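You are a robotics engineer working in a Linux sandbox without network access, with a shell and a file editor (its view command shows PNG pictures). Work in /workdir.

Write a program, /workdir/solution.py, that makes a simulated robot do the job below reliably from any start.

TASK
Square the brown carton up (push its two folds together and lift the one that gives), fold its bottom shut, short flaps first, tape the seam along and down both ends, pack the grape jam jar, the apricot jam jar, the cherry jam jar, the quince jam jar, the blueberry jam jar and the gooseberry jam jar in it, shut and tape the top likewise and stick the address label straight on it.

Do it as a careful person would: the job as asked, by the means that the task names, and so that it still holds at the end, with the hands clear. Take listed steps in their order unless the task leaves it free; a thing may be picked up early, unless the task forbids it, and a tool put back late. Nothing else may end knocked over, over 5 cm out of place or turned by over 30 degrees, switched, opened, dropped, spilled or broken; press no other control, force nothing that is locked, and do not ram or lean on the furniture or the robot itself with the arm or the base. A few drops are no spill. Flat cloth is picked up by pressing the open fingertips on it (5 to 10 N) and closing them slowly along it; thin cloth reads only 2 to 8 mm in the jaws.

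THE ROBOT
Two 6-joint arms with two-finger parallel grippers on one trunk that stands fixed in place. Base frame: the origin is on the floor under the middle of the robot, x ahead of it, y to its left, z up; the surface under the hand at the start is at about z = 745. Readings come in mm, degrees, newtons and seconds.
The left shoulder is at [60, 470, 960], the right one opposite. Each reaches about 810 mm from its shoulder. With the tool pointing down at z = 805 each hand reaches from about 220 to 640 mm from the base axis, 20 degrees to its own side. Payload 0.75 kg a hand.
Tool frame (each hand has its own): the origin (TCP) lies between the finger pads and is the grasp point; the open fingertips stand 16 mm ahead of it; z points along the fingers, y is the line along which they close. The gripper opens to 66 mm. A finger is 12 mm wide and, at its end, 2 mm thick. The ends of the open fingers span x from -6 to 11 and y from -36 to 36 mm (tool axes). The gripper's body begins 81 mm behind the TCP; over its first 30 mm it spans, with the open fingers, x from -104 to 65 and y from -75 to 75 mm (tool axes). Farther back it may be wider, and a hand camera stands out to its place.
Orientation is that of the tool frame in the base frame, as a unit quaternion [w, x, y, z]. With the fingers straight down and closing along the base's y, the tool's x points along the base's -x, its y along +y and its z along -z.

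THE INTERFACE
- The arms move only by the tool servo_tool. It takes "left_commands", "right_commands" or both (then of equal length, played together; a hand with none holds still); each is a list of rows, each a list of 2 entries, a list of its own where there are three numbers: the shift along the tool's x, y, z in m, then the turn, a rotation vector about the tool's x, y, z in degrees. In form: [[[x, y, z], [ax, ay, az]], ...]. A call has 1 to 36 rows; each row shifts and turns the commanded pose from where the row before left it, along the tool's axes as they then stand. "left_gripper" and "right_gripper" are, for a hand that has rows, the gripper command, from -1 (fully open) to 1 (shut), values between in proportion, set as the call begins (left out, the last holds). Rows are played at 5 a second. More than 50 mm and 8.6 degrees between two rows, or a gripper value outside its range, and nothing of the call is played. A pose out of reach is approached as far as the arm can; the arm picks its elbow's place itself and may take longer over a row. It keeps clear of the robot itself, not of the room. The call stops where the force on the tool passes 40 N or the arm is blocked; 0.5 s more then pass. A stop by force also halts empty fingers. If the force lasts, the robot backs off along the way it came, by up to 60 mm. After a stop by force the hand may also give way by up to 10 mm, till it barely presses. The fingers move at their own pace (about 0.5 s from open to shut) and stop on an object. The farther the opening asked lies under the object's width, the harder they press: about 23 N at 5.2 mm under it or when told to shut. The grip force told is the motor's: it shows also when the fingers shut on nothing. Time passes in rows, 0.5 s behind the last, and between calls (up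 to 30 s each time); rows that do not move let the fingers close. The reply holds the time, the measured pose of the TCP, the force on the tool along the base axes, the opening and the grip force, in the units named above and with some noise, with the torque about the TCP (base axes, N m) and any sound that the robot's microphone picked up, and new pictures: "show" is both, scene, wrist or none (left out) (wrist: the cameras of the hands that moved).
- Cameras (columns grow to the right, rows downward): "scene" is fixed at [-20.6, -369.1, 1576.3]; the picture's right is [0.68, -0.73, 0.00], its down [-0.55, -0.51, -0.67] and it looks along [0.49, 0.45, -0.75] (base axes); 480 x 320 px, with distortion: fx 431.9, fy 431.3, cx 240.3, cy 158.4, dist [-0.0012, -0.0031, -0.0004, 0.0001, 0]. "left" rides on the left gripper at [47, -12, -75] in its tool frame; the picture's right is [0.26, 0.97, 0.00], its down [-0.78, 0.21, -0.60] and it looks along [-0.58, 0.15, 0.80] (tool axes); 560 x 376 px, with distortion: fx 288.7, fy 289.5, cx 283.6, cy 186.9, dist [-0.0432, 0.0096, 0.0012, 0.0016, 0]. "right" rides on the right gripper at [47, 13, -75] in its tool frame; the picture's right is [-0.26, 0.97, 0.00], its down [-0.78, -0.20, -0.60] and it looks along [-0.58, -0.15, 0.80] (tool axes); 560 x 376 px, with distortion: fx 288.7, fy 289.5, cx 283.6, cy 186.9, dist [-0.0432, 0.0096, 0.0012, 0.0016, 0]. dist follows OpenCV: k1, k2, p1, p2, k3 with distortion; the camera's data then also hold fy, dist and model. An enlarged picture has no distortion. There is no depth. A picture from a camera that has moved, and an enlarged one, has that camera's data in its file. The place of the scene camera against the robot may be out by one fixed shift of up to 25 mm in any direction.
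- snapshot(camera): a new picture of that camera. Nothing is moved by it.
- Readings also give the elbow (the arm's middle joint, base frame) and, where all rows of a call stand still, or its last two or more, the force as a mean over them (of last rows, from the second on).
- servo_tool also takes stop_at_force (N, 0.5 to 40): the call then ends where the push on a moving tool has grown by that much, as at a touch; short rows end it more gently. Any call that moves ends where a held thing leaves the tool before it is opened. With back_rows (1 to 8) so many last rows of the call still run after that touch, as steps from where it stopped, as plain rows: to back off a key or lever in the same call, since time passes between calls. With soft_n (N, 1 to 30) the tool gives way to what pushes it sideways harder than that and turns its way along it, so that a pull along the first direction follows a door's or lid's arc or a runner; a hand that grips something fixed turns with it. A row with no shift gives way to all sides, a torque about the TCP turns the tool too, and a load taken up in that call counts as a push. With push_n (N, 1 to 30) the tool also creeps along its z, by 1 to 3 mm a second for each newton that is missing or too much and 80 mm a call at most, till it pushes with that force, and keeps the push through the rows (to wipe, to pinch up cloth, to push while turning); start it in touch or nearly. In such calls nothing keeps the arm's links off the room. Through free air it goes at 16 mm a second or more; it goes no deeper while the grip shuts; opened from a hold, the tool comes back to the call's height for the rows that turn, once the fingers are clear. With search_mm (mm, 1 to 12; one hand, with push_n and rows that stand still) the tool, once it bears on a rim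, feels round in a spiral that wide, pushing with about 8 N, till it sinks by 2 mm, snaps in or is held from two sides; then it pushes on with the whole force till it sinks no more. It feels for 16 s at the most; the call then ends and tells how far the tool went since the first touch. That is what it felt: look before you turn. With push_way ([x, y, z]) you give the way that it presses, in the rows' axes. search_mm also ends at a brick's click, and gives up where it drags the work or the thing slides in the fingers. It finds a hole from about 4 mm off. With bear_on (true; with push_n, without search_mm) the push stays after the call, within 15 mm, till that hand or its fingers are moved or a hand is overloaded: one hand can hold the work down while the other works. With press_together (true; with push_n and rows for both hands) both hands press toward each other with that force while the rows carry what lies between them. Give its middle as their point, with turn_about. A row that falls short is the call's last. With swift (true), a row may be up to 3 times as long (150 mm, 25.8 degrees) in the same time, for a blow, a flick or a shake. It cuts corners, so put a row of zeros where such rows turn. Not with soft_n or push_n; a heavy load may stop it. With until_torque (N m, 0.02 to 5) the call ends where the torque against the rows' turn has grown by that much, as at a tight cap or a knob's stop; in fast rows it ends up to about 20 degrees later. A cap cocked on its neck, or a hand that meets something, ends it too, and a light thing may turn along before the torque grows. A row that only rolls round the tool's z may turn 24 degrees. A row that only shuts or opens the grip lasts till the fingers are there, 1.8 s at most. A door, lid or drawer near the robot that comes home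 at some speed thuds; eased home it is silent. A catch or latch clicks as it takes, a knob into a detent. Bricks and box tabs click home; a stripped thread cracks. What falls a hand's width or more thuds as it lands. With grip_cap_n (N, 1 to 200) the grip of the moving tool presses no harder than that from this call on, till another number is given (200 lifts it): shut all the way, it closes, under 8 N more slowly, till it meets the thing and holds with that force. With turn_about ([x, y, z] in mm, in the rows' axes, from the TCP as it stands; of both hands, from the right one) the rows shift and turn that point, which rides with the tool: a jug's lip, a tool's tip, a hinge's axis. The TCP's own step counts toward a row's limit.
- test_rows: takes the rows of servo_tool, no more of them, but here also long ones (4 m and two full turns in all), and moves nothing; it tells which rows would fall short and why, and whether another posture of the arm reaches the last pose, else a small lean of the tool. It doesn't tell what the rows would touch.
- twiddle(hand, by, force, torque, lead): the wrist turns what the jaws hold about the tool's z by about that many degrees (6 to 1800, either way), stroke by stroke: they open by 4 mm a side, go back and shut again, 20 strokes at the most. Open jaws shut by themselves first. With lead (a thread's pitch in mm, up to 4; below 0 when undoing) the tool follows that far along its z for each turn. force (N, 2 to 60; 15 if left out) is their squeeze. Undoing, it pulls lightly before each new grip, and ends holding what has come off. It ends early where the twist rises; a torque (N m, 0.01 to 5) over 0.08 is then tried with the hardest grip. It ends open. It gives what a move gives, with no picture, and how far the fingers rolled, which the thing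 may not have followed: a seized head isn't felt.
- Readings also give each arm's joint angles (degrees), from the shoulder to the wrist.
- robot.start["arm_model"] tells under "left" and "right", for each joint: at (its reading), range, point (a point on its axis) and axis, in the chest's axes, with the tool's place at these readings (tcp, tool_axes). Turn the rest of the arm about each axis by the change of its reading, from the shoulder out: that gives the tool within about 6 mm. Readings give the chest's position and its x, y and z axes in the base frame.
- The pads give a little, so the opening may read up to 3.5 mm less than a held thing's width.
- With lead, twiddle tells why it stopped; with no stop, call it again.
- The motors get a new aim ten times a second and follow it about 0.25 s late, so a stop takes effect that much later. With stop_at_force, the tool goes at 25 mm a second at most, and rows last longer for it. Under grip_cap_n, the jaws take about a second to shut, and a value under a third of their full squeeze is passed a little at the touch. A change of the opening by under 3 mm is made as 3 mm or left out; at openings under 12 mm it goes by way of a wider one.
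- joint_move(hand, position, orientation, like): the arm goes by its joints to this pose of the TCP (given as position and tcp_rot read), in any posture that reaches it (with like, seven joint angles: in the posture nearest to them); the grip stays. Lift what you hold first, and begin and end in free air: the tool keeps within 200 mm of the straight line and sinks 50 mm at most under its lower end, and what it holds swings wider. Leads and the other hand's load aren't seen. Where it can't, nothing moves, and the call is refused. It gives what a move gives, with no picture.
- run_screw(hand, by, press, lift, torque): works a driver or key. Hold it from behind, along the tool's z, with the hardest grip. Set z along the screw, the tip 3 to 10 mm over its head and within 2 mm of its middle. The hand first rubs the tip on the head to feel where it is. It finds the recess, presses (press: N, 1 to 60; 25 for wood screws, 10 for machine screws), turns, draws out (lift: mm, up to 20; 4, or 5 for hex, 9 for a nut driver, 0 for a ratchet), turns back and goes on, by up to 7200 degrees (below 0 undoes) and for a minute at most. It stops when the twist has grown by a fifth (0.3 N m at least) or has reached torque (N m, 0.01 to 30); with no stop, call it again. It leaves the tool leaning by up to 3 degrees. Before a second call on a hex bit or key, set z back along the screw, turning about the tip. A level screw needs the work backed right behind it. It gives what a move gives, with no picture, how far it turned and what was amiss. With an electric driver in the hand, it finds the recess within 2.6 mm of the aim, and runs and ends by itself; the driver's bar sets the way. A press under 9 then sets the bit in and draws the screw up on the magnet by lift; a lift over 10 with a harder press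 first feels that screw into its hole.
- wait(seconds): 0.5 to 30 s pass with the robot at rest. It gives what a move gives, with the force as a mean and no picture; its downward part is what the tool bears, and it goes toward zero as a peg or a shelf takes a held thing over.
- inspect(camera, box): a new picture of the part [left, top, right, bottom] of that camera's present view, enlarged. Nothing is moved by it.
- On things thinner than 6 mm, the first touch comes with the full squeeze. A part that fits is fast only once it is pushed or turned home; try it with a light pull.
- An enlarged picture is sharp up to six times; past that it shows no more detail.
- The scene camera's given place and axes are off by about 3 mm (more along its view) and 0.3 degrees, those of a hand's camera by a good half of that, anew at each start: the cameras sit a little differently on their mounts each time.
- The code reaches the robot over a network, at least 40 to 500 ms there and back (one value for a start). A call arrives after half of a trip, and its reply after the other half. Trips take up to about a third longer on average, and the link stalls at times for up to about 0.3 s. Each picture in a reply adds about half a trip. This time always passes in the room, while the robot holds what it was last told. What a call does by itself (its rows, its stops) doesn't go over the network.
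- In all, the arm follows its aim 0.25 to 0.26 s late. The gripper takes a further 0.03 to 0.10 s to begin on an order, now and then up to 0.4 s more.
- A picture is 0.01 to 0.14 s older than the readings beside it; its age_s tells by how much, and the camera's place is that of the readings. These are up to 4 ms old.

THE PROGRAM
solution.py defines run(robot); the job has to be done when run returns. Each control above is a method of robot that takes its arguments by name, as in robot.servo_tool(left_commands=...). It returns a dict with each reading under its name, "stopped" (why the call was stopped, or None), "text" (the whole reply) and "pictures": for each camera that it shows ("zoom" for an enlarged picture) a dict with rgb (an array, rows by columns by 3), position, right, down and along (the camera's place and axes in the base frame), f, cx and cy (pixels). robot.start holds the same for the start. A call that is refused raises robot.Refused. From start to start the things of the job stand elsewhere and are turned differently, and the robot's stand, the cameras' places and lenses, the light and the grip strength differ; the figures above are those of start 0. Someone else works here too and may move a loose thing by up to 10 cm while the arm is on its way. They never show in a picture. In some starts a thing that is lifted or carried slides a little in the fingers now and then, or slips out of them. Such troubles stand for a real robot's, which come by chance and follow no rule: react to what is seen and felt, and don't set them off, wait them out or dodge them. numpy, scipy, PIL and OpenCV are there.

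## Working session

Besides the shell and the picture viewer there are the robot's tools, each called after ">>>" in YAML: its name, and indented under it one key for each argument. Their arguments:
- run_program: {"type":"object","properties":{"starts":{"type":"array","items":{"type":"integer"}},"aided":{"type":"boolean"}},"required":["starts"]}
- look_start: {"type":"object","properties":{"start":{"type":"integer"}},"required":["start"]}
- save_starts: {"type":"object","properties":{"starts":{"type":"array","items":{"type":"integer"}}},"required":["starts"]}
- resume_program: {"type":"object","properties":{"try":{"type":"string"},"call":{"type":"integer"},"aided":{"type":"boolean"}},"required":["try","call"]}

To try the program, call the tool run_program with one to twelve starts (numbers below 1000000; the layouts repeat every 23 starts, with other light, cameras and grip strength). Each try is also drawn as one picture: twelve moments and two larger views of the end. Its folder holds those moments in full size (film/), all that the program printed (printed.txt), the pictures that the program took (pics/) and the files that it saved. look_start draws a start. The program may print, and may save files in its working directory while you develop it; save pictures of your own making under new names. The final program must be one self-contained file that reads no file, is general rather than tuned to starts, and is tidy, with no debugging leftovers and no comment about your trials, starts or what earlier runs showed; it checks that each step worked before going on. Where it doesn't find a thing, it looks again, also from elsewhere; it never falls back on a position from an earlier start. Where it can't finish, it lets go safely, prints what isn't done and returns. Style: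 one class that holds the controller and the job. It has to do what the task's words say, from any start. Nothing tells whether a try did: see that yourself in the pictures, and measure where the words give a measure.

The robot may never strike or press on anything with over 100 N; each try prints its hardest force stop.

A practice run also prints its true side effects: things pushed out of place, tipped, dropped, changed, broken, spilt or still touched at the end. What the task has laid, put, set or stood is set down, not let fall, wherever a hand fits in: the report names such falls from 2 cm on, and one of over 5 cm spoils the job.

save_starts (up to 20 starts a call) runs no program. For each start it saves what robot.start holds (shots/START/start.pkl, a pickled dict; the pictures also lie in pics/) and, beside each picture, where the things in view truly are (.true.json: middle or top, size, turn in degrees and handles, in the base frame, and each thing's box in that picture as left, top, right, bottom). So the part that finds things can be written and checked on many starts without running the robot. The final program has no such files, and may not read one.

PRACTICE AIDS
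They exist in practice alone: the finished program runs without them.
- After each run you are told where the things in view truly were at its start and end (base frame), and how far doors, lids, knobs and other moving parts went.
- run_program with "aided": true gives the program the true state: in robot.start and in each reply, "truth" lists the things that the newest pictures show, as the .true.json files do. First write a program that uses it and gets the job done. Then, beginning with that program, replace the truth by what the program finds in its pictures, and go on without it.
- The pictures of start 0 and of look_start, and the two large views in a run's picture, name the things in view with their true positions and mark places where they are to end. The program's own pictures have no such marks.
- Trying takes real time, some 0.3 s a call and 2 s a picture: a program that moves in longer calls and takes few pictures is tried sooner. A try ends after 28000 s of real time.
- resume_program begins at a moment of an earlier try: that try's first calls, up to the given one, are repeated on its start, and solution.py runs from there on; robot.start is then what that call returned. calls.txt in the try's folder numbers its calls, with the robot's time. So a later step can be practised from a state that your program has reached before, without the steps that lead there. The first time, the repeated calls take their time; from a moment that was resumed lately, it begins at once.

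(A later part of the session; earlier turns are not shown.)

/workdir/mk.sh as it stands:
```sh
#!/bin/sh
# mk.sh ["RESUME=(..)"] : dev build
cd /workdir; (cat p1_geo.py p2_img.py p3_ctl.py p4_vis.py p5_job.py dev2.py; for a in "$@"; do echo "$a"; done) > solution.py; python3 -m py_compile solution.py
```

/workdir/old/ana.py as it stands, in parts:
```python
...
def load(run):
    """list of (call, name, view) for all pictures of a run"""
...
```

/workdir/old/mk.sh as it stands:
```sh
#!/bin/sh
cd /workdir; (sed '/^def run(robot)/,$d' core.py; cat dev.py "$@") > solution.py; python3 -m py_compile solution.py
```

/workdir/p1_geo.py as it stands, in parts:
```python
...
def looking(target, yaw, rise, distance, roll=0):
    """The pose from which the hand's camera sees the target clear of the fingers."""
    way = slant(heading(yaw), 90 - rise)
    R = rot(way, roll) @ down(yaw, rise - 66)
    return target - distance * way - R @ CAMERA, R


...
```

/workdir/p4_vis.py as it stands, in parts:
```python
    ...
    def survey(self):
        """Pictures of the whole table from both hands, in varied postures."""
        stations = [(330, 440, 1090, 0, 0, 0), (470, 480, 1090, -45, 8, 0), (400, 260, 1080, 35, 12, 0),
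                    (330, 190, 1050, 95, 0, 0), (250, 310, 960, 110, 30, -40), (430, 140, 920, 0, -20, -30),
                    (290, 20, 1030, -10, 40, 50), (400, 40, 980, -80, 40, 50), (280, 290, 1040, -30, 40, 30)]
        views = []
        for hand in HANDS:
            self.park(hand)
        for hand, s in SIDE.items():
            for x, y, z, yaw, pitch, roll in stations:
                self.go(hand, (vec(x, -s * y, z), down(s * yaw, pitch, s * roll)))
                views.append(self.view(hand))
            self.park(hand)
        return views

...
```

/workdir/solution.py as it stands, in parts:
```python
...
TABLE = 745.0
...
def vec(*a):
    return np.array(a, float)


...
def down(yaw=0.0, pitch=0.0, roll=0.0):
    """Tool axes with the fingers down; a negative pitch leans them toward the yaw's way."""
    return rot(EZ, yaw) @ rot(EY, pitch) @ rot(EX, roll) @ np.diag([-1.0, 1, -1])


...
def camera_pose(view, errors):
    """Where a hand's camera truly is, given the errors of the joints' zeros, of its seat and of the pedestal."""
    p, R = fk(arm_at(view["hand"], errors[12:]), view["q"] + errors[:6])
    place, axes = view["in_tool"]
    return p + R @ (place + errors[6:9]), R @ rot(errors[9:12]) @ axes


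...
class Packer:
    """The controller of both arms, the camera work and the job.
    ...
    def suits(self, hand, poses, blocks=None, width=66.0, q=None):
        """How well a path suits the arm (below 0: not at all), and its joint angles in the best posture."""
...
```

```bash
cd /workdir && cat p5_job.py
```

```text
    # ------------------------------------------------------------------ setting the carton up

    def site(self, points, x, y, enough=40):
        """A place near this one where the points, given round the origin, keep well clear of everything."""
        places = [vec(x + dx, y + dy, 0) for dx in range(-10, 21, 5) for dy in range(-60, 61, 5)]
        return max(places, key=lambda place: min(gaps(points + place, self.fixed()).min(), enough)
                   - 0.2 * np.linalg.norm(place - vec(x, y, 0)))[:2]

    def at_work(self, state):
        """The carton upright where both hands and the tape gun have room to work on it."""
        state = changed(state, 0, WORK_YAW, 0)
        M, K = carton_pose(state)
        gun = block((-135, -32, 0), (140, 32, 60), M, K)
        return changed(state, self.site(np.r_[outline(state), skin([gun])], 335, 5, 14))

    def opening(self, state):
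        """The hand that hooks the flat in this state, its poses and the pinning hand's, and how well all that suits."""
        value, side = gaps(outline(state), self.fixed()).min() + 4, 1 if state[1] > 0 else -1
        if value < 0:
            return None, None, None, value - 50
        hooks, pins = HANDS[::side]
        hook, hook_room = self.choose(hooks, partial(hooking, side), product((-35, -15), (45, 55, 65)),
                                      [(state, 0, 10), (state, 0), (state, 40), (state, 90)])
        pin, pin_room = self.choose(pins, partial(pinning, side, state), product((0, -15, 15, -30, 30), (1, -1)),
                                    [(145, 30), (140, 0), (100, 0)], width=0)
        return side, hook, pin, min(value, hook_room, pin_room, self.standing_up(changed(state, skew=39))[1])

    def lay_out(self):
        """Slide the flat to where both hands can work on it, its folds near and far."""
        places = [changed(self.box, vec(x, side * y) + 170 * heading(side * yaw)[:2], side * yaw)
                  for x, y, yaw, side in product((198, 212), range(15, 96, 10), (0, 5, 10), (1, -1))]
        places.sort(key=lambda state: abs(abs(state[1]) - 55) + 3 * abs(abs(state[2]) - 4) + abs(state[0] - 368)
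                    + 0.3 * abs(state[1] - self.box[1]))
        goal, value = best(places, lambda state: self.opening(state)[-1], enough=8)
        self.note("GOAL", goal[:3], round(value))
        for _ in range(7):
            if abs(wrap(self.box[2])) < 20 and self.opening(self.box)[-1] > min(3, value - 3):
                return
            self.slide(goal)
        raise RuntimeError("the flat carton won't slide into place")

    def way_to_slide(self, goal):
        """Search for a way to slide the flat to the goal; gives the first grip on it and the states that it passes."""
        start, cell = self.box, vec(14, 14, 8)
        target = np.r_[goal[:2] - start[:2], wrap(goal[2] - start[2])] / cell
        grips = [(facing, left, right) for facing in (0, 90, 180, 270) for left in range(-70, 136, 34)
                 for right in (left, left - 34, left + 34) if max(abs(left), abs(right)) < (136 if facing % 180 else 75)]

        def state(node):
            return start + np.r_[cell * node, np.zeros(10)]

        @cache
        def free(node):
            return gaps(outline(state(node)), self.fixed()).min()

        @cache
        def fits(node, hand, facing, along):
            return self.suits(hand, [squeezing(hand, facing, along, state(node), 6)])[0]

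        def room(node, grip):
            if free(node) < min(3, free((0, 0, 0))) or sin(state(node)[2] + grip[0]) < 0.1:
                return -99
            return min(max(free(node), 0), *[fits(node, hand, grip[0], along) for hand, along in zip(HANDS, grip[1:])])

        queue, seen = [(0, 0, (((0, 0, 0), grip),)) for grip in grips], set()
        while queue and len(seen) < 30000:
            _, cost, way = heappop(queue)
            node, grip = way[-1]
            if way[-1] in seen or seen.add(way[-1]) or room(node, grip) < -4:
                continue
            if abs(node - target).max() <= 0.5:
                leg = [state(node) for node, _ in takewhile(lambda part: part[1] == way[0][1], way)]
                self.note("WAY", len(seen), round(cost), [(state(n)[:3].round().tolist(), g) for (n, g), (_, h) in zip(way, way[1:] + ((0, 0),)) if g != h])
                return way[0][1], leg[1:-1] + [goal] if len(leg) == len(way) else leg[1:]
            cost += max(0, 8 - room(node, grip)) / 3 + abs(grip[1] - grip[2]) / 200
            moves = [(tuple(a + b for a, b in zip(node, by)), grip, np.linalg.norm(by))
                     for by in product((-1, 0, 1), repeat=3)]
            for near, other, length in moves + [(node, other, 6) for other in grips if node != (0, 0, 0)]:
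                heappush(queue, (cost + length + 3 * np.linalg.norm(near - target), cost + length, (*way, (near, other))))
        raise RuntimeError("the hands have no room round the flat carton")

    def slide(self, goal):
        """Squeeze the flat between both hands, and slide it as far toward the goal as one grip allows."""
        start, (grip, path) = self.box, self.way_to_slide(goal)
        hands = {hand: partial(squeezing, hand, grip[0], along) for hand, along in zip(HANDS, grip[1:])}
        self.go_both(hands, [(start, 10, 40), (path[-1],)])
        self.confirm()

        def squeeze(state, force):
            return {hand: SIDE[hand] * force * heading(state[2] + grip[0]) for hand in HANDS}

        self.move_both(hands, (start, 8, 12), (start, 8), grip=66, step=8)
        self.move_both(hands, (start,), step=2, pushes=squeeze(start, 5))
        self.move_both(hands, *[(state,) for state in path], step=8, pushes=squeeze(path[-1], 5))
        self.move_both(hands, (path[-1], 8), step=3, pushes=squeeze(start, 0))
        self.move_both(hands, (path[-1], 15, 50))
        self.find_carton(path[-1], start)

    def open_up(self):
        """Pin the flat's lower side down, push the far fold against the pin and lift it."""
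        self.lay_out()
        flat, (_, u, v) = self.box, ground(self.box)
        side, hooking_at, pin = self.opening(flat)[:3]
        (hooks, pins), pull, hook = HANDS[::side], unit(u + 0.28 * side * v), partial(hooking_at, flat)
        self.go(pins, pin(145, 30), pin(100, 0))
        self.go(hooks, moved(hook(0, 10), 40 * EZ), hook(90))
        self.confirm()
        self.move(pins, pin(140, 8), grip=0)
        self.move(pins, pin(140, -4), step=2)
        level = self.lag(pins)[2] - 4
        self.note("table", round(level, 1))
        self.move(pins, pin(140, level + 5.5), pin(126, level + 5.5), step=2)
        self.settle(pins, 1)
        self.move(pins, pin(114, level + 5.5), pin(111, level + 3), pin(108, level - 1), step=2)
        self.note("landed", round(self.lag(pins)[2] - 1, 1))
        self.move(pins, pin(108, level + 2), push=-10 * EZ)
        self.track([self.view(hooks)], [flat])
        hook = partial(hooking_at, self.box)
        self.move(hooks, moved(hook(0, 10), 12 * EZ), hook(0, 10), step=4, grip=66)
        self.move(hooks, hook(0), step=3, push=-4 * pull)
        self.move(hooks, hook(6), hook(12), step=4)
        self.note_state()
        self.move(pins, pin(100, level + 2), step=3, push=4 * side * v - 10 * EZ)
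        self.play({hand: [self.aim(hand)] * 3 for hand in HANDS}, pushes={pins: 5 * pull - 25 * EZ, hooks: -10 * pull})
        self.move(hooks, hook(18, 0, 136), hook(25, 0, 136), step=4)
        self.note_state()
        self.move(hooks, *[hook(angle, 3, 130) for angle in range(30, 91, 5)], step=12)
        self.note_state()
        self.move(hooks, *[hook(angle, 3, 130) for angle in range(85, 34, -5)], hook(35, 25), step=15, push=0 * EZ)
        self.move(pins, pin(100, level + 10), pin(145, 30), push=0 * EZ)
        self.find_carton(changed(flat, flat[:2] - 15 * u[:2], skew=39), flat)
        if self.box[4] < 20:
            raise RuntimeError("the carton stays flat")

    def standing_up(self, lying):
        """The right hand's poses that stand the lying tube up with its folds left and right, and how well they suit."""
        upright = [changed(lying, 0, 90 - diagonal(skew)[1], 0, skew) for skew in (lying[4], 90, 135)]
        end = changed(upright[0], self.site(outline(*upright), 345, 40))
        option, value = best(product((-65, -80), (0, -15, 15), (25, 35), (1, -1)),
                             lambda o: self.suits("right", carrying(lying, end, 90, 2, *o))[0])
        return (option and carrying(lying, end, 90, 2, *option), end), value

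    def carry(self, hand, poses, end):
        """Take the carton by a flap and set it down in another state."""
        if not poses:
            raise RuntimeError(f"the {hand} hand can't reach the flap")
        self.go(hand, *poses)
        self.confirm()
        self.move(hand, poses[1], step=15, grip=60)
        if not 0.8 < self.grip(hand, 0) < 9:
            raise RuntimeError("the jaws missed the flap")
        self.move(hand, *poses[2:-2])
        self.move(hand, poses[-2], step=3)
        self.note_state()
        self.grip(hand, 30)
        self.move(hand, poses[-1])
        self.find_carton(end)

    def stand_up(self):
        self.carry("right", *self.standing_up(self.box)[0])

    def turn_to(self, place, yaw):
        """Lift the upright carton a little by a long flap, and set it down at this place and yaw."""
        start = self.box
        turn = wrap(2 * (yaw - start[2])) / 2
        options = [(hand, changed(start, place, start[2] + turn), 12, flap, along, 0, 0, roll)
                   for along in (0, -40, 40) for hand in HANDS for flap in (2, 0) for roll in (1, -1)]
        (hand, *option), _ = best(options, lambda o: self.suits(o[0], carrying(start, *o[1:]))[0])
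        self.carry(hand, carrying(start, *option), option[0])

    def square_up(self):
        """Squeeze the two folds toward each other, farther each time, until the tube springs back square."""
        farthest = 125
        for _ in range(4):
            if self.box[4] > 85:
                return
            if abs(wrap(2 * (self.box[2] + diagonal(self.box[4])[1] - 90))) > 12:
                self.turn_to(self.box[:2], 90 - diagonal(self.box[4])[1])
            place, skew = self.box[:2], self.box[4]
            hands = {hand: partial(cradling, hand, place) for hand in HANDS}
            self.go_both(hands, [(skew, 70), (skew,), (150,)])
            self.confirm()
            self.move_both(hands, (skew, 5), grip=26, step=15)
            self.move_both(hands, *[(angle, -4) for angle in np.linspace(skew, farthest, 12)], step=10)
            self.note_state()
            self.move_both(hands, *[(angle,) for angle in np.linspace(farthest, 80, 7)], (80, 40), step=10)
            self.find_carton(changed(self.box, yaw=90 - diagonal(90)[1], skew=90))
            farthest = min(farthest + 95 - self.box[4], 155)
        raise RuntimeError("the carton won't stay square")

    def centre(self):
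        """Set the open carton where both hands and the tape gun have room."""
        for _ in range(3):
            place = self.at_work(self.box)[:2]
            if np.linalg.norm(self.box[:2] - place) < 10 and abs(wrap(2 * (self.box[2] - WORK_YAW))) < 4:
                return
            self.turn_to(place, WORK_YAW)

    # ------------------------------------------------------------------ flaps

    def upright(self):
        """The upright carton's middle, and the ways along it (away from the robot) and across it."""
        if abs(wrap(self.box[2] - WORK_YAW)) > 90:
            self.box = np.r_[self.box[:2], wrap(self.box[2] + 180), self.box[3:5],
                             np.roll(self.box[5:].reshape(2, 4), 2, 1).ravel()]
        return carton_pose(self.box)[0], *ground(self.box)[1:]

    def crease_short_flaps(self, deepest):
        """Fold each short flap in beyond level while the other hand backs the carton, and let it spring back."""
        M, u, _ = self.upright()
        first = {"left": self.box[8], "right": self.box[6]}
        options = list(product((20, 30), (0, 10, -10, 20, -20, 30, -30), (1, -1)))
        hands = {hand: self.plan(hand, partial(folding, M, -SIDE[hand] * u, False, 44, 0), options,
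                                 [(first[hand], 95, 18), (0, 15), (45, 50), (90, 50), (deepest, 50)]) for hand in HANDS}
        for hand in HANDS:
            self.go(hand, hands[hand](first[hand], 95, 18), hands[hand](90, 50))
        self.confirm()
        self.play({hand: line(self.aim(hand), [hands[hand](first[hand], 55, out) for out in (18, 4)], 12)
                   for hand in HANDS}, dict.fromkeys(HANDS, 44))
        for hand in HANDS:
            sweep = [hands[hand](angle, 54) for angle in np.linspace(first[hand], deepest, 9)]
            self.move(hand, *sweep, *sweep[:1:-1], step=12)
        self.move_both(hands, (20, 95, 10))
        self.find_carton(changed(self.box, upper=(self.box[5], 55, self.box[7], 55)))
        if min(self.box[6], self.box[8]) < 30:
            raise RuntimeError("a short flap stays up")

    def hold_short_flaps(self):
        """The open right hand holds both short flaps down, one under each finger; returns its pose over them."""
        M, u, v = self.upright()
        left = partial(folding, M, u, False, 0, 20, 35, 0, 1)
        right = partial(folding, M, -u, False, 66, 15, 0, -14, -1)
        self.go("left", left(20, 85), left(90, 42))
        self.go("right", right(30, 90), right(92, 66), moved(right(92, 67), 60 * EZ))
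        self.confirm()
        self.move("left", left(45, 50), left(70, 44), left(93, 42), step=12, grip=0)
        self.move("right", right(35, 55), right(45, 52), right(70, 52), right(92, 54), step=12, grip=66)
        self.move("right", moved(right(92, 69), -3 * EZ), step=5, push=-6 * EZ)
        self.move("left", left(70, 44), left(45, 50), left(10, 95, 10), step=12)
        self.box = changed(self.box, upper=(self.box[5], 90, self.box[7], 90))
        self.note_state()
        return moved(right(92, 67), 70 * EZ)

    def shut_flaps(self, empty):
        """Shut the upper flaps, short ones first; the left hand ends astride the seam and holds them."""
        self.crease_short_flaps(115 if empty else 106)
        above = self.hold_short_flaps()
        (M, u, v), beside = self.upright(), self.fixed() + self.other_arm("left")
        if empty:
            roll = self.plan("left", lambda along, lean, roll, angle: pinching(M, -v, True, angle, 16, along, lean, roll),
                             product((-70, -55), (55, 45), (1, -1)), [(0,), (25,), (45,)], beside)
            self.go("left", backed(roll(0), 70), roll(45))
            self.move("left", roll(0), step=15, grip=40)
            self.grip("left", 0)
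            self.move("left", *map(roll, range(5, 46, 5)), push=-8 * EZ)
            self.move("left", *map(roll, range(40, 24, -5)), push=0 * EZ)
            self.grip("left", 30)
            self.move("left", backed(roll(22), 70))
            self.note_state()
        left = self.plan("left", partial(creeping, M, -v), product((-50, -65), (45, 50), (1, -1)),
< truncated lines 262-280 >
...tep=12, grip=0)
        self.move("right", *[right(angle, 61) for angle in (0, 8, 15, 22, 30)], step=8)
        self.move("right", right(45, 50), right(60, 50), right(75, 52, 0, -45), right(92, 48, 0, -45),
                  step=8, push=-10 * EZ)
        self.note_state()
        astride = partial(creeping, M, -v, -15, 50, left.args[-1], lean=0)
        self.move("left", astride(78, 55), step=12, push=0 * EZ)
        self.move("left", moved(astride(90, 72), 10 * EZ), step=4, grip=66)
        self.move("left", astride(90, 72), step=4, push=-25 * EZ)
        self.move("right", right(60, 55, 0, -45), right(20, 90, 20, -45), step=12, push=0 * EZ)
        self.find_carton(changed(self.box, upper=SHUT), hands=["right"])
        if self.box[5:9].min() < 80:
            raise RuntimeError("a flap has sprung open")

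    # ------------------------------------------------------------------ tape

    def holding_gun(self, place, axes, spot=np.zeros(3)):
        """The right hand's pose that has this spot of the gun at the place, and the gun's axes so."""
        point, R = self.grasp
        return place + axes @ (point - spot), axes @ R

    def take_gun(self):
        """Take the tape gun by its handle, and see how it sits in the jaws."""
        self.grasp = vec(48, 0, -7), down(0, -34)
        self.find_gun()
        pose = self.holding_gun(*self.gun)
        self.go("right", backed(pose, 70), pose)
        self.move("right", backed(pose, 35), grip=56)
        self.confirm_gun()
        self.settle("right", 1.5)
        self.move("right", pose, step=10)
        if not 14 < self.grip("right", 0) < 28:
            raise RuntimeError("the jaws missed the tape gun")
        self.things.pop("gun")
        self.carry_gun()
        self.shift("right", 30 * EZ, step=6)
        self.shift("right", 110 * EZ)
        self.see_grasp()

    def carry_gun(self):
        point, R = self.grasp
        self.load["right"] = GUN_MASS, (GUN_CENTRE - point) @ R, (skin(GUN, 30) - point) @ R

    def put_gun(self):
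        pose = self.holding_gun(*self.gun_home)
        self.go("right", moved(pose, 110 * EZ), pose)
        self.move("right", moved(pose, 20 * EZ))
        self.move("right", pose, step=4)
        self.load["right"] = NO_LOAD
        self.move("right", pose, pose, pose)
        self.grip("right", 56)
        self.move("right", moved(backed(pose, 60), 20 * EZ))
        self.lay_gun(*self.gun_home)

    def lay_gun(self, place, axes):
        self.gun = place, axes
        self.things["gun"] = [(place + axes @ middle, axes, half) for middle, _, half in GUN]

    def run_tape(self):
        """Roll tape up the far wall, along the seam and down the near wall, and cut it there."""
        M, u, v = self.upright()
        top, spot = M + (HINGE[0] + BOARD / 2) * EZ, (ROLLER - self.grasp[0]) @ self.grasp[1]
        heard = []

        def at(along, height, tilt):
            return self.holding_gun(top + along * u + height * EZ, gun_axes(u, tilt), ROLLER)

        def roll(*keys, step=6, push=None):
            heard.append(self.move("right", *[at(*key) for key in keys], step=step, turn=3, about=spot,
                                   push=None if push is None else push[0] * u + push[1] * EZ))
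            self.note_roller(top, u)

        self.go("right", at(135, 50, -19), at(135, -40, -19), at(0, 12, -25), at(-115, -50, -50))
        roll((135, -40, -19), step=15)
        roll((121, -40, -19), (116, -40, -19), step=3)
        top += self.bear("right", -7 * u, spot)
        roll((116, -10, -19), step=5)
        roll((116, 4, -19), (109, 16, -19), step=4, push=(-1, 0))
        roll((92, 17, -19), (92, 12, -19), step=4, push=(0, 0))
        top += self.bear("right", -12 * EZ, spot)
        roll((50, 12, -19), step=8)
        self.hold_aside(M, u, v)
        roll((-40, 12, -25), (-95, 12, -40), step=10)
        roll((-108, 12, -45), step=4, push=(-2, -8))
        roll((-122, 8, -48), (-126, -4, -51), step=4, push=(0, 0))
        roll((-122, -14, -55), (-116, -14, -55), step=2)
        top += self.bear("right", 6 * u, spot)
        roll((-116, -35, -55), step=5)
        roll((-114, -42, -53), step=3, push=(8, 0))
        roll((-114, -42, -48), (-114, -42, -36))
        roll((-126, -38, -36), push=(0, 0))
        roll((-136, -10, -36), (-140, 30, -30))
        self.note("heard", heard)
        self.shift("left", 60 * EZ, push=0 * EZ)

    def hold_aside(self, M, u, v):
        """The left hand leaves the seam and holds the carton down beside it."""
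        def pressing(roll, height):
            return tips_at(M + 52 * v - 15 * u + (HINGE[0] + 5 + height) * EZ, frame(slant(-v, 45), y=roll * u))

        side = self.plan("left", pressing, [(1,), (-1,)], [(50,), (0,)])
        self.move("left", *[moved(self.aim("left"), by) for by in (15 * EZ, 60 * EZ - 30 * u + 60 * v)],
                  step=12, push=0 * EZ)
        self.go("left", side(50), side(0))
        self.move("left", side(0), step=8)
        self.move("left", side(-1), side(-1), push=-25 * EZ)

    def close_end(self, empty):
        self.shut_flaps(empty)
        self.mark("shut%d" % empty)
        self.tape_end()

    def tape_end(self):
        self.take_gun()
        self.run_tape()
        self.put_gun()
        self.find_carton()

    # ------------------------------------------------------------------ turning over

    def righting(self, lying):
        """A hand and its poses that stand the carton from its side on its shut end, and how well they suit."""
        end, walls = self.at_work(lying), plates(lying)[:4]

        def score(option):
            poses = carrying(lying, end, 5, 2, 0, *option[1:])
            return min(self.suits(option[0], poses, width=50)[0], self.suits(option[0], poses[:2], walls, 50)[0] + 10)

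        option, value = best(product(HANDS, (30, 15, 0, -15, -30), (30, 22), (1, -1)), score)
        self.note("righting", option, round(value))
        return option and (option[0], carrying(lying, end, 5, 2, 0, *option[1:]), end), value

    def tip_over(self):
        """Lift the carton by its end walls near an upper edge, and lay it on its side as it swings round."""
        M, _, v = self.upright()
        yaw, corner = self.box[2], M - 56 * v + 34 * EZ

        def lying(x, y, turned):
            return carton(x, y, turned, 90, 180 - self.box[4], lower=SHUT)

        def keys(x, y, turned):
            end, across = vec(x, y, TABLE + 129.5) + 34 * heading(turned + 90), heading(turned + 90)
            return [(corner + 40 * EZ, yaw, -25, 15), (corner, yaw, -25, 8), (corner, yaw, -25, 0),
                    (corner + 25 * EZ, yaw, -25, 0), (end - 80 * across + 80 * EZ, turned, -25, 0)] + [
                (end - 80 * (1 - t) * across + 80 * (1 - t**1.6) * EZ, turned, 15 - 25 * t, 0)
                for t in np.linspace(0, 1, 7)] + [(end, turned, -10, 4), (end + 50 * EZ, turned, -20, 20)]

        def planned(*place):
            return {hand: self.choose(hand, partial(tipping, hand), [(1,), (-1,)], keys(*place)) for hand in HANDS}

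        def score(place):
            value = gaps(outline(lying(*place)), self.fixed()).min()
            if value > 0:
                value = min(value, *[found[1] for found in planned(*place).values()])
            return min(value, self.righting(lying(*place))[1]) if value > 0 else value - 20

        places = sorted(product((380, 365, 395), range(5, 86, 20), (-60, -50, -70)),
                        key=lambda place: abs(place[0] - 380) + abs(place[1] - M[1] - 5) + 2 * abs(place[2] + 60))
        place, value = best(places, score, enough=6)
        self.note("TIP", place, round(value))
        hands, path = {hand: found[0] for hand, found in planned(*place).items()}, keys(*place)
        self.go_both(hands, path)
        self.confirm()
        for first, last, step, force in ((1, 2, 12, 0), (2, 3, 2, 7), (3, 4, 6, 7), (4, 5, 10, 7), (5, 12, 10, 7),
                                         (12, 13, 1, 0), (13, 14, 12, 0)):
            self.move_both(hands, *path[first:last], step=step, grip=66,
                           pushes={hand: -SIDE[hand] * force * heading(path[first][1]) for hand in HANDS})
            self.note_state()
        self.find_carton(lying(*place), self.box)
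        if self.box[3] < 45:
            raise RuntimeError("the carton hasn't tipped")

    def right_up(self):
        found, value = self.righting(self.box)
        if value < -8:
            raise RuntimeError("no hand reaches the lying carton's flap")
        self.carry(*found)

    # ------------------------------------------------------------------ packing

    def spread_flaps(self):
        """Bend the short flaps outward, to make room for the hand."""
        M, u, _ = self.upright()

        def rolling(way, lean, roll, angle, back=0):
            return backed(pinching(M, way, False, angle, 29, 0, lean, roll), back)

        hands = {hand: self.plan(hand, partial(rolling, -SIDE[hand] * u), product((0, -15, 15, -30, 30), (1, -1)),
                                 [(0, 60), (0,), (-25,), (-55,), (-30, 50)]) for hand in HANDS}
        self.go_both(hands, [(0, 60), (-55,)])
        self.confirm()
        self.move_both(hands, (0,), grip=44)
        self.move_both(hands, (0,), (0,), (0,), grip=0)
        self.move_both(hands, *[(-angle,) for angle in range(5, 56, 5)], pushes=dict.fromkeys(HANDS, -3 * EZ))
        self.move_both(hands, *[(-angle,) for angle in range(50, 29, -5)], pushes=dict.fromkeys(HANDS, 0 * EZ))
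        self.move_both(hands, (-30,), (-30,), grip=30)
        self.move_both(hands, (-30, 55))
        self.find_carton(changed(self.box, upper=(0, -27, 0, -27)))

    def pack(self, name):
        """Lift a jar off its board and stand it in its place in the carton."""
        along, across = SLOTS[JARS.index(name)]
        self.find_jar(name)
        others = self.fixed(name)

        def slot(height):
            M, u, v = self.upright()
            R = rot(u, 10 * across) @ rot(v, -11 * along) @ frame(-EZ, x=-across * v)
            place = M + 62 * along * u + 31 * across * v
            return tips_at(vec(*place[:2], TABLE + (7.5 if along else 3.5) + JAR_HEIGHT - 14 + height), R)

        def jar(turn, height):
            return tips_at(vec(*self.jars[name], LID_LEVEL - 14 + height), rot(EZ, turn) @ slot(0)[1])

        def poses(turn):
            return [jar(turn, 45), jar(turn, 0), jar(turn, 170), slot(170), slot(0)]

        turn, _ = best(sorted(range(-170, 181, 10), key=abs), lambda turn: self.suits("left", poses(turn), others)[0], 6)
        self.go("left", *poses(turn))
        self.grip("left", 66)
        self.confirm_jar(name)
        self.move("left", jar(turn, 20))
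        self.settle("left")
        self.move("left", jar(turn, 0), step=8)
        if not 40 < self.grip("left", 0) < 56:
            raise RuntimeError(f"the jaws missed the {name} jam jar")
        self.things.pop(name)
        self.load["left"] = 0.15, vec(0, 0, 30), NO_LOAD[2]
        self.move("left", jar(turn, 20), step=8)
        self.move("left", jar(turn, 170), slot(170), step=30)
        self.track([self.view("right")], [self.box])
        self.move("left", slot(110))
        self.settle("left")
        self.move("left", slot(15), step=12)
        self.move("left", slot(-2), step=4)
        self.load["left"] = NO_LOAD
        self.grip("left", 57)
        self.move("left", slot(150), step=15)
        self.note_jars()

    # ------------------------------------------------------------------ label

    def stick_label(self):
        """Peel the label off its feeder, lay it along the carton's top and wipe it down."""
        M, u, v = self.upright()
        line_of_label = M + (HINGE[0] + BOARD / 2) * EZ - 25 * v
        self.find_label()
        middle, way = self.label

        def taking(turn, roll, along, height):
            R = frame(slant(rot(EZ, turn) @ way, 65), x=roll * np.cross(EZ, way))
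            return tips_at(middle + (along - LABEL_LENGTH / 2) * way + height * EZ, R)

        def laying(turn, roll, along, height):
            R = rot(v, 5) @ rot(EZ, yaw_of(u) - yaw_of(way)) @ taking(turn, roll, 0, 0)[1]
            return tips_at(line_of_label + along * u + height * EZ, R)

        def wiping(roll, along, height):
            return tips_at(line_of_label + along * u + (height + 2) * EZ, frame(slant(-v, 30), y=roll * v))

        def score(option):
            poses = [taking(*option, *key) for key in ((-40, 15), (13, 0), (25, 95))]
            return min(self.suits("right", poses, self.fixed("feeder") + plates(self.box), 30)[0],
                       self.suits("right", [laying(*option, -18, 110), laying(*option, -85, 30)], width=30)[0])

        option, value = best(product((30, 15, 0, 45, -15, 60), (1, -1)), score)
        self.note("LABEL", option, round(value))
        take, lay = partial(taking, *option), partial(laying, *option)
        wipe = self.plan("left", wiping, [(1,), (-1,)], [(50, 90), (45, 0), (-50, 0)], width=0)
        self.go("right", take(-40, 15), take(13, 0), take(25, 95))
        self.move("right", take(-15, 3), step=10, grip=26)
        self.confirm_label()
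        self.settle("right")
        self.move("right", take(13, 0), step=6)
        self.grip("right", 0)
        self.move("right", take(13, 15), take(16, 35), take(22, 60), take(25, 95), step=5)
        self.note_label()
        self.go("left", wipe(50, 110), wipe(45, 0), wipe(-50, 0))
        self.go("right", lay(-18, 110), lay(-41, 24))
        self.move("right", lay(-18, 80))
        self.move("right", *[lay(*key) for key in ((-18, 62), (-27, 50), (-36, 36), (-41, 24))], step=5)
        self.move("left", wipe(45, 12), grip=0)
        self.move("left", wipe(45, -1), step=4, push=-8 * EZ)
        self.move("left", wipe(10, -1), step=8)
        self.grip("right", 14)
        self.move("right", lay(-55, 22), lay(-85, 35), step=5)
        self.shift("right", 60 * EZ - 80 * EY)
        self.move("left", wipe(-50, -1), step=8)
        self.shift("left", 100 * EZ, push=0 * EZ)
        self.note_label()

    # ------------------------------------------------------------------ the job

    def steps(self):
        return [("finding the things", self.find_things),
                ("opening the carton", self.open_up),
                ("standing it up", self.stand_up),
                ("squaring it", self.square_up),
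                ("placing it", self.centre),
                ("shutting and taping its bottom", partial(self.close_end, True)),
                ("laying it on its side", self.tip_over),
                ("turning it over", self.right_up),
                ("placing it for packing", self.centre),
                ("spreading its flaps", self.spread_flaps),
                *[(f"packing the {name} jam jar", partial(self.pack, name)) for name in JARS],
                ("shutting and taping its top", partial(self.close_end, False)),
                ("sticking the label on", self.stick_label)]
```

```bash
cd /workdir && sed -n 256,284p p5_job.py; cat dry.py; cat drysum.sh; cat des.py | head -40; cat mont.py
```

```text
            self.move("left", *map(roll, range(5, 46, 5)), push=-8 * EZ)
            self.move("left", *map(roll, range(40, 24, -5)), push=0 * EZ)
            self.grip("left", 30)
            self.move("left", backed(roll(22), 70))
            self.note_state()
        left = self.plan("left", partial(creeping, M, -v), product((-50, -65), (45, 50), (1, -1)),
                         [(0, 95, 25), (0, 60), (25, 58), (48, 52)], beside)
        self.go("left", left(0, 95, 25), left(90, 50))
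        self.move("left", left(0, 62, 20), step=12, grip=0)
        self.move("left", *[left(angle, 60) for angle in (0, 8, 15, 22, 30)], left(40, 55), left(48, 52), step=8)
        self.note_state()
        self.box = changed(self.box, upper=(self.box[5], 80, 48, 80))
        self.move("right", above, step=12, push=0 * EZ)
        self.go("right", (M - 150 * v + 30 * u + 210 * EZ, above[1]))
        self.move("left", left(60, 50), left(75, 48), left(91, 45), step=8, push=-20 * EZ)
        self.box = changed(self.box, upper=(self.box[5], 90, 90, 90))
        self.note_state()

        def pushing(side, roll, angle, radius, out=0, along=0):
            return folding(M, v, True, 0, along, 30, side, roll, angle, radius, out)

        right = self.plan("right", pushing, product((0, 10, -10, 20, -20, 30, -30), (-1, 1)),
                          [(0, 95, 30), (0, 50), (45, 50), (90, 50, 0, -45)], self.fixed() + self.other_arm("right"))
        self.go("right", right(0, 95, 30), right(90, 50))
        self.move("right", right(0, 60, 20), step=12, grip=0)
        self.move("right", *[right(angle, 61) for angle in (0, 8, 15, 22, 30)], step=8)
        self.move("right", right(45, 50), right(60, 50), right(75, 52, 0, -45), right(92, 48, 0, -45),
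                  step=8, push=-10 * EZ)
        self.note_state()
"""kinematic dry run of the dev build on layouts"""
import pickle,os,sys,json,glob,time,numpy as np
sys.path.insert(0,'/workdir')
import solution as S, lay
from scipy.spatial.transform import Rotation
def truth(s):
    if os.path.exists(f'/workdir/truth/{s}.pkl'): return pickle.load(open(f'/workdir/truth/{s}.pkl','rb'))
    T={}
    for f in glob.glob(f'/workdir/shots/{s}/pics/*.true.json'):
        for t in json.load(open(f))['things']: T[S.short(t)]=t
    L=lay.layout(s)
    T.setdefault('label feeder',dict(centre=L['feeder'][0],yaw=L['feeder'][1],size=[120,118,75]))
    T.setdefault('jam jar board',dict(centre=L['board'][0],yaw=L['board'][1],size=[270,180,10]))
    T.setdefault('jam parcel leaflet',dict(centre=[700,0],yaw=-90))
    T.setdefault('red tape gun',dict(handles=[[268,-425]],yaw=-7))
    for n in S.JARS: T.setdefault(n,dict(centre=L['J'][0]))
    return T
class Fake:
    dry=True
    class Refused(Exception): pass
    def __init__(s,k): s.start=pickle.load(open(f'/workdir/shots/{k}/start.pkl','rb')); s.r=dict(s.start); s.b=None
    def reply(s,**a):
        b=s.b
        for h in S.HANDS:
            p,R=S.fk(S.AS_READ[h],b.q[h]); x,y,z,w=Rotation.from_matrix(R).as_quat()
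            s.r.update({h+'_position':p,h+'_tcp_rot':[w,x,y,z],h+'_joint angles':np.insert(b.q[h],2,0)})
            if h+'_gripper' in a: s.r[h+'_gripper_width']=max(33*(1-a[h+'_gripper']),48 if 'packing the' in b.stage else 20 if 'gun' in sys._getframe(6).f_code.co_name+sys._getframe(5).f_code.co_name else 3)
        return dict(s.r,stopped=None,text='',pictures={})
    def __getattr__(s,k): return s.reply
def one(k):
    os.makedirs(f'/tmp/dry/{k}',exist_ok=True); os.chdir(f'/tmp/dry/{k}'); t=time.time()
    f=Fake(k); b=S.Dev(f); f.b=b; b.T=truth(k)
    try: b.work(); o='ok'
    except Exception as e:
        import traceback; b.note(traceback.format_exc()); o=f'FAIL {b.stage}: {e!r} '+'/'.join(f'{x.name}:{x.lineno}' for x in traceback.extract_tb(e.__traceback__)[2:])
    return f'{k} {o} calls {b.n} {time.time()-t:.0f}s'
if __name__=='__main__':
    from multiprocessing import Pool
    with Pool(2) as p:
        for r in p.imap(one,[int(a) for a in sys.argv[1:]] or range(23)): print(r,flush=True)
for k in "$@"; do echo "$k: $(grep -E "${G:-GOAL|WAY}" /tmp/dry/$k/log.txt | sed 's/  */ /g; s/\.0//g; s/, /,/g' | tr '\n' ';' | cut -c1-${C:-260})"; done
# linearised survey design
import pickle,numpy as np,cv2
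from core import *
np.set_printoptions(precision=2,suppress=True,linewidth=200)
V=pickle.load(open('runs/094_start9/views2.pkl','rb'))[0]; v0={h:next(v for v in V if v['hand']==h) for h in HANDS}
rs=np.random.default_rng(0)
LM=np.c_[rs.uniform(210,620,260),rs.uniform(-590,590,260),np.full(260,745)]; LM=LM[(abs(LM[:,1])>130)|(rs.random(260)<.6)]; on=abs(LM[:,1])<120
sp=np.array([2,.4,.4,3,3,3,1.8,1.8,1.8,.18,.18,.18,.8,.8]); n=14
def pose(h,q,y):
    p,R=fk(h,q+y[:6]); D=rot(np.r_[y[12:],0],1); f=SHOULDER[h]-127*EZ; return f+D@(p-f),D@R
def cam(h,q,y):
    p,R=pose(h,q,y); pl,ax=v0[h]['in_tool']; return p+R@(pl+y[6:9]),R@rot(y[9:12],1)@ax
NP=2*n+3*len(LM)
def info(h,q):
    C,R=cam(h,q,np.zeros(n)); v=dict(v0[h],C=C,R=R); px=project(v,LM); d=np.linalg.norm(LM-C,axis=1)
    i=np.flatnonzero((sample(cv2.erode(v['clear'],np.ones((25,25))),px,True)>0)&(d<1.7*(C[2]-745))&(rs.random(len(LM))<.7))
    if len(i)<12: return None
    f=lambda C,R,P:(lambda X:(X[:,:2]/X[:,2:]).ravel())((P-C)@R); r=f(C,R,LM[i]); J=np.zeros((len(r),NP)); k=HANDS.index(h)*n
    for a,e in enumerate(np.eye(n)*1e-3): J[:,k+a]=(f(*cam(h,q,e),LM[i])-r)/1e-3
    for a,e in enumerate(np.eye(3)*1e-3): J[np.arange(len(r)),2*n+3*np.repeat(i,2)+a]=(f(C,R,LM[i]+e)-r)/1e-3
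    G=np.array([(f(C+e[:3]*.3,R@rot(e[3:]*.06,1),LM[i])-r)/1e-3 for e in np.eye(6)*1e-3]).T
    return J.T@np.linalg.solve(np.eye(len(r))*(0.5/300)**2+G@G.T,J)
A0=np.diag(np.r_[np.tile(sp,2),np.c_[np.full((len(LM),2),100),np.where(on,100,0.3)].ravel()]**-2.)
W=[]
for h in HANDS:
    k=0
    while k<60:
        p=vec(rs.uniform(250,480),-SIDE[h]*rs.uniform(-40,200),rs.uniform(760,950)); R=frame(vec(*rs.normal(0,.6,2),-1),x=rs.normal(size=3)); val,Q=ease(h,[(p,R)])
        if val>0: J=np.zeros((3,2*n)); J[:,HANDS.index(h)*n:][:,:n]=np.array([(lambda a,c:a[0]+16*a[1][:,2]-c[0]-16*c[1][:,2])(pose(h,Q[0],e),pose(h,Q[0],0*e))/1e-3 for e in np.eye(n)*1e-3]).T; W.append(J); k+=1
W=np.concatenate(W)
def crit(A):
    S=A[:2*n,:2*n]-A[:2*n,2*n:]@np.linalg.solve(A[2*n:,2*n:],A[2*n:,:2*n]); return np.sqrt(np.einsum('ij,jk,ik->i',W,np.linalg.inv(S),W).reshape(-1,3).mean(0))
I=[info(v['hand'],v['q']) for v in V]; tot=lambda L:A0+sum(x for x in L if x is not None)
print('18',crit(tot(I[:18])),'30',crit(tot(I[:24]+I[34:40])),'all',crit(tot(I)))
fixed=[PLATFORM,block((0,-900,700),(900,900,870)),block((0,-320,0),(20,320,400),vec(590,0,745),rot(EY,20))]
def station(h,x,y,z,yaw,pitch,roll): s=SIDE[h]; return vec(x,-s*y,z),down(s*yaw,pitch,s*roll)
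def both(st):
    o=[]
    for h in HANDS:
        val,Q=ease(h,[station(h,*st)],fixed)
import cv2,numpy as np,sys,os,glob
def mont(files,cols=3,scale=1.0,out='v/m.png',rot=False):
    ims=[]
    for f in files:
        im=cv2.imread(f) if isinstance(f,str) else f
        if rot: im=np.ascontiguousarray(im[::-1,::-1])
        if scale!=1: im=cv2.resize(im,None,fx=scale,fy=scale,interpolation=cv2.INTER_CUBIC if scale>1 else cv2.INTER_AREA)
        if isinstance(f,str): cv2.putText(im,os.path.basename(f)[:-4],(3,16),0,0.55,(255,255,0),2)
        ims.append(im)
    H=max(i.shape[0] for i in ims);W=max(i.shape[1] for i in ims)
    rows=(len(ims)+cols-1)//cols
    M=np.zeros((rows*H,cols*W,3),np.uint8)
    for k,im in enumerate(ims): M[k//cols*H:k//cols*H+im.shape[0],k%cols*W:k%cols*W+im.shape[1]]=im
    cv2.imwrite(out,M)
if __name__=='__main__':
    mont(sys.argv[4:],int(sys.argv[2]),float(sys.argv[3]),sys.argv[1])
```

```bash
cd /workdir && python3 - <<'E'
import json,glob
for k in range(23):
    T={}
    for f in glob.glob(f'shots/{k}/pics/*.true.json'):
        d=json.load(open(f))
        for t in (d if isinstance(d,list) else d['things']): T[t['name']]=t
    def g(n):
        t=T.get(n); return '-' if not t else f"{t['centre'][0]:.0f},{t['centre'][1]:.0f},{t['yaw']:.0f}"
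    print(k,'box',g('brown carton'),'board',g('jam jar board'),'gun',g('red tape gun'),'feed',g('label feeder'),'leaf',g('jam parcel leaflet'))
E
```

```text
0 box 335,33,10 board - gun - feed - leaf -
1 box - board - gun - feed - leaf -
2 box - board 488,353,-69 gun - feed - leaf -
3 box - board - gun - feed - leaf -
4 box - board - gun - feed - leaf -
5 box - board 343,227,-71 gun - feed - leaf -
6 box 362,123,-70 board - gun - feed - leaf -
7 box 395,70,-23 board - gun - feed - leaf -
8 box - board 470,428,6 gun - feed - leaf -
9 box 343,113,-94 board - gun - feed - leaf -
10 box 381,30,-6 board 444,297,-95 gun - feed - leaf -
11 box 308,45,13 board - gun - feed - leaf -
12 box 345,-75,10 board - gun - feed - leaf -
13 box 383,-93,-7 board 482,224,-123 gun - feed - leaf -
14 box 378,-155,8 board 471,237,135 gun - feed - leaf -
15 box 349,-92,-6 board 406,256,-27 gun - feed - leaf -
16 box 371,-28,1 board 373,378,108 gun - feed - leaf -
17 box 401,-33,11 board - gun - feed - leaf -
18 box - board 381,411,122 gun - feed - leaf -
19 box - board - gun - feed - leaf -
20 box 381,-63,-10 board 448,297,89 gun - feed - leaf -
21 box 394,-53,3 board - gun - feed - leaf -
22 box - board 434,275,162 gun - feed - leaf -
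```

```bash
cd /workdir && python3 - <<'E'
import re
s=open('p4_vis.py').read()
s=s.replace("(330, 440, 1090, 0, 0, 0), (470, 480, 1090, -45, 8, 0), (400, 260, 1080, 35, 12, 0),","(320, 440, 1100, 0, 22, 0), (450, 470, 1090, -25, 35, 0), (380, 240, 1090, 25, 22, 0),")
open('p4_vis.py','w').write(s)
E
./mk.sh && time python3 dry.py 4 0 && grep -E "PLAN|GOAL|WAY|TIP|LABEL|righting" /tmp/dry/4/log.txt | cut -c1-160
```

```text
4 FAIL finding the things: RuntimeError("the left hand can't reach its place") find_things:1608/survey:840/go:800 calls 3 0s
0 FAIL finding the things: RuntimeError("the left hand can't reach its place") find_things:1608/survey:840/go:800 calls 3 0s
real	0m0.687s
user	0m0.694s
sys	0m0.080s
```

```bash
cd /workdir && cat > st.py <<'E'
import solution as S, numpy as np, pickle
from solution import *
class R: start=pickle.load(open('shots/4/start.pkl','rb'))
b=Packer(R); b.note=lambda *a:0
v0=pickle.load(open('runs/096_start4/data.pkl','rb'))[0]['views'][9]
def t(x,y,z,yaw,pitch,roll):
    pose=(vec(x,-y,z),down(yaw,pitch,roll)); val,q=b.suits('right',[pose])
    if q is None: return 'none'
    v=dict(v0,q=q[0]); v['C'],v['R']=camera_pose(v,np.zeros(14))
    o=[]
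    for px in ((0,0),(560,0),(280,170),(0,220),(560,220)):
        r=v['R']@vec((px[0]-283)/289,(px[1]-187)/289,1); o.append((v['C']+r*(TABLE+40-v['C'][2])/r[2])[:2].round().astype(int).tolist())
    return round(val),q[0].round().tolist(),o
import sys
for st in eval(sys.argv[1]): print(st,t(*st))
E
python3 st.py "[(320,440,1100,0,22,0),(320,440,1060,0,15,0),(280,440,1060,0,15,0),(250,440,1080,0,10,0),(450,470,1090,-25,35,0),(400,470,1040,-25,25,0),(380,240,1090,25,22,0),(300,240,1060,25,15,0),(400,420,1060,180,0,0),(450,440,1080,150,-10,0),(480,400,1060,90,0,-10),(420,560,1080,90,0,0),(420,560,1080,70,10,0)]"
```

```text
(320, 440, 1100, 0, 22, 0) (8, [5.0, -4.0, 90.0, 2.0, 116.0, 6.0], [[68, -801], [256, -126], [378, -488], [357, -966], [530, -130]])
(320, 440, 1060, 0, 15, 0) (35, [5.0, -9.0, 101.0, 1.0, 102.0, 6.0], [[138, -741], [295, -160], [406, -483], [387, -920], [558, -139]])
(280, 440, 1060, 0, 15, 0) (35, [6.0, -16.0, 109.0, 2.0, 103.0, 6.0], [[98, -741], [255, -160], [366, -483], [347, -920], [518, -139]])
(250, 440, 1080, 0, 10, 0) (33, [8.0, -25.0, 111.0, 1.0, 104.0, 8.0], [[91, -745], [251, -146], [371, -488], [350, -958], [547, -104]])
(450, 470, 1090, -25, 35, 0) (-30, [-6.0, 30.0, 47.0, 16.0, 135.0, 27.0], [[-61, -696], [462, -119], [418, -506], [203, -920], [675, -269]])
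(400, 470, 1040, -25, 25, 0) (21, [-5.0, 12.0, 82.0, 9.0, 109.0, 21.0], [[51, -656], [451, -194], [414, -519], [227, -879], [653, -301]])
(380, 240, 1090, 25, 22, 0) (-8, [34.0, 24.0, 54.0, 4.0, 124.0, 11.0], [[306, -662], [194, 11], [450, -259], [629, -689], [437, 121]])
(300, 240, 1060, 25, 15, 0) (32, [41.0, 4.0, 86.0, 4.0, 104.0, 17.0], [[262, -590], [159, 3], [396, -243], [563, -647], [388, 133]])
(400, 420, 1060, 180, 0, 0) (-5, [8.0, -3.0, 94.0, 0.0, 89.0, -172.0], [[499, -150], [352, -702], [226, -371], [249, 101], [11, -793]])
(450, 440, 1080, 150, -10, 0) (29, [2.0, 12.0, 71.0, 5.0, 105.0, -147.0], [[631, -226], [201, -652], [247, -254], [548, 205], [-316, -570]])
(480, 400, 1060, 90, 0, -10) (54, [10.0, 6.0, 83.0, -2.0, 81.0, -80.0], [[853, -508], [273, -363], [581, -217], [1261, -175], [204, -76]])
(420, 560, 1080, 90, 0, 0) (51, [-14.0, 2.0, 83.0, 0.0, 94.0, -104.0], [[707, -662], [123, -507], [472, -373], [972, -398], [26, -146]])
(420, 560, 1080, 70, 10, 0) (48, [-9.0, 3.0, 83.0, -10.0, 96.0, -80.0], [[653, -814], [144, -459], [507, -462], [941, -643], [206, -165]])
```

```bash
cd /workdir && python3 - <<'E'
s=open('p4_vis.py').read()
s=s.replace("(320, 440, 1100, 0, 22, 0), (450, 470, 1090, -25, 35, 0), (380, 240, 1090, 25, 22, 0),","(350, 420, 1070, 0, 15, 0), (420, 560, 1080, 75, 8, 0), (340, 240, 1060, 25, 15, 0),")
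open('p4_vis.py','w').write(s)
s=open('p1_geo.py').read()
s=s.replace("down(yaw, rise - 66)","down(yaw, rise - 60)")
open('p1_geo.py','w').write(s)
E
./mk.sh && time python3 dry.py 4 0 && grep -E "PLAN|GOAL|WAY|TIP|LABEL|righting" /tmp/dry/4/log.txt | cut -c1-160
```

```text
4 ok calls 402 10s
0 ok calls 405 14s
GOAL [367.4  49.8   5. ] 10
WAY 67 2 [([373.0, 51.0, 8.0], (90, 100, 100))]
  PLAN left shut_flaps -2 [-50, 45, -1]
righting ('left', -15, 30, 1) 23
TIP (380, 5, -60) 18
righting ('left', -15, 30, 1) 23
  PLAN left spread_flaps -5 [-30, 1]
  PLAN left shut_flaps -7 [-65, 50, -1]
LABEL (30, 1) 11
real	0m13.933s
user	0m24.007s
sys	0m0.126s
```

>>> run_program:
  starts: [4]
  aided: true

```text
start 4: the program ran to its end; ended at 279 s after 152 calls; force stops 0; side effects: none; picture: runs/097_start4/film.png
truly, at the start (base frame, mm): grape jam jar middle [544.0, 383.0, 783.0], turned 126.0 degrees; brown carton inside top [317.0, -5.0, 818.0], turned 0.0 degrees; apricot jam jar middle [503.0, 463.0, 783.0], turned 104.0 degrees; cherry jam jar middle [467.0, 342.0, 783.0], turned 138.0 degrees; quince jam jar middle [425.0, 422.0, 783.0], turned 113.0 degrees; blueberry jam jar middle [389.0, 301.0, 783.0], turned 118.0 degrees; gooseberry jam jar middle [347.0, 381.0, 783.0], turned 130.0 degrees; address label middle [443.0, -176.0, 820.0], turned -87.0 degrees; brown carton left wall middle [286.0, 37.0, 753.0], turned to 2.0 degrees (shut 90.0, open 0.0); brown carton left bottom flap middle [287.0, -43.0, 753.0], turned to 0.0 degrees (shut 90.0, open 0.0); brown carton left top flap middle [286.0, 116.0, 753.0], turned to 0.0 degrees (shut 90.0, open 0.0); brown carton front bottom flap middle [317.0, -47.0, 747.0], turned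 to 0.0 degrees (shut 90.0, open 0.0); brown carton front top flap middle [316.0, 121.0, 747.0], turned to 0.0 degrees (shut 90.0, open 0.0); brown carton back wall middle [456.0, 38.0, 756.0], turned to 178.0 degrees (shut 90.0, open 0.0); brown carton back bottom flap middle [457.0, -46.0, 756.0], turned to 0.0 degrees (shut 90.0, open 0.0); brown carton back top flap middle [456.0, 121.0, 756.0], turned to 0.0 degrees (shut 90.0, open 0.0)
truly, at the end (base frame, mm): brown carton middle [306.0, 24.0, 747.0], turned 1.0 degrees; grape jam jar middle [544.0, 383.0, 783.0], turned 126.0 degrees; brown carton inside top [306.0, -18.0, 819.0], turned 1.0 degrees; apricot jam jar middle [503.0, 463.0, 783.0], turned 104.0 degrees; cherry jam jar middle [467.0, 342.0, 783.0], turned 138.0 degrees; quince jam jar middle [425.0, 422.0, 783.0], turned 113.0 degrees; blueberry jam jar middle [389.0, 301.0, 783.0], turned 118.0 degrees; address label middle [443.0, -176.0, 820.0], turned -87.0 degrees; brown carton left bottom flap middle [276.0, -56.0, 753.0], turned to 0.4 degrees (shut 90.0, open 0.0); brown carton front bottom flap middle [306.0, -60.0, 747.0], turned to -0.0 degrees (shut 90.0, open 0.0); brown carton left top flap middle [275.0, 104.0, 753.0], turned to 0.4 degrees (shut 90.0, open 0.0); brown carton front top flap middle [305.0, 108.0, 747.0], turned to 0.0 degrees (shut 90.0, open 0.0); brown carton left wall middle [275.0, 24.0, 753.0], turned to 2.0 degrees (shut 90.0, open 0.0); brown carton back bottom flap middle [446.0, -58.0, 755.0], turned to 0.5 degrees (shut 90.0, open 0.0); brown carton back top flap middle [445.0, 109.0, 756.0], turned to 0.0 degrees (shut 90.0, open 0.0); label feeder middle [469.0, -175.0, 782.0], turned -87.0 degrees
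truly, parts that move: brown carton left wall turns from 90 (shut) to 0 (open) degrees: 2 at the start, 2 to 2 on the way, 2 at the end; brown carton left bottom flap turns from 90 (shut) to 0 (open) degrees: 0 at the start, 0 to 0.4 on the way, 0.4 at the end; brown carton left top flap turns from 90 (shut) to 0 (open) degrees: 0 at the start, 0 to 0.4 on the way, 0.4 at the end; brown carton front bottom flap turns from 90 (shut) to 0 (open) degrees: 0 at the start, 0 to 0 on the way, -0 at the end; brown carton front top flap turns from 90 (shut) to 0 (open) degrees: 0 at the start, 0 to 0 on the way, 0 at the end; brown carton back wall turns from 90 (shut) to 0 (open) degrees: 178 at the start, 178 to 178 on the way, 178 at the end; brown carton back bottom flap turns from 90 (shut) to 0 (open) degrees: 0 at the start, 0 to 0.5 on the way, 0.5 at the end; brown carton back top flap turns from 90 (shut) to 0 (open) degrees: 0 at the start, 0 to 0 on the way, 0 at the end
EXC opening the carton the flat carton won't slide into place
```

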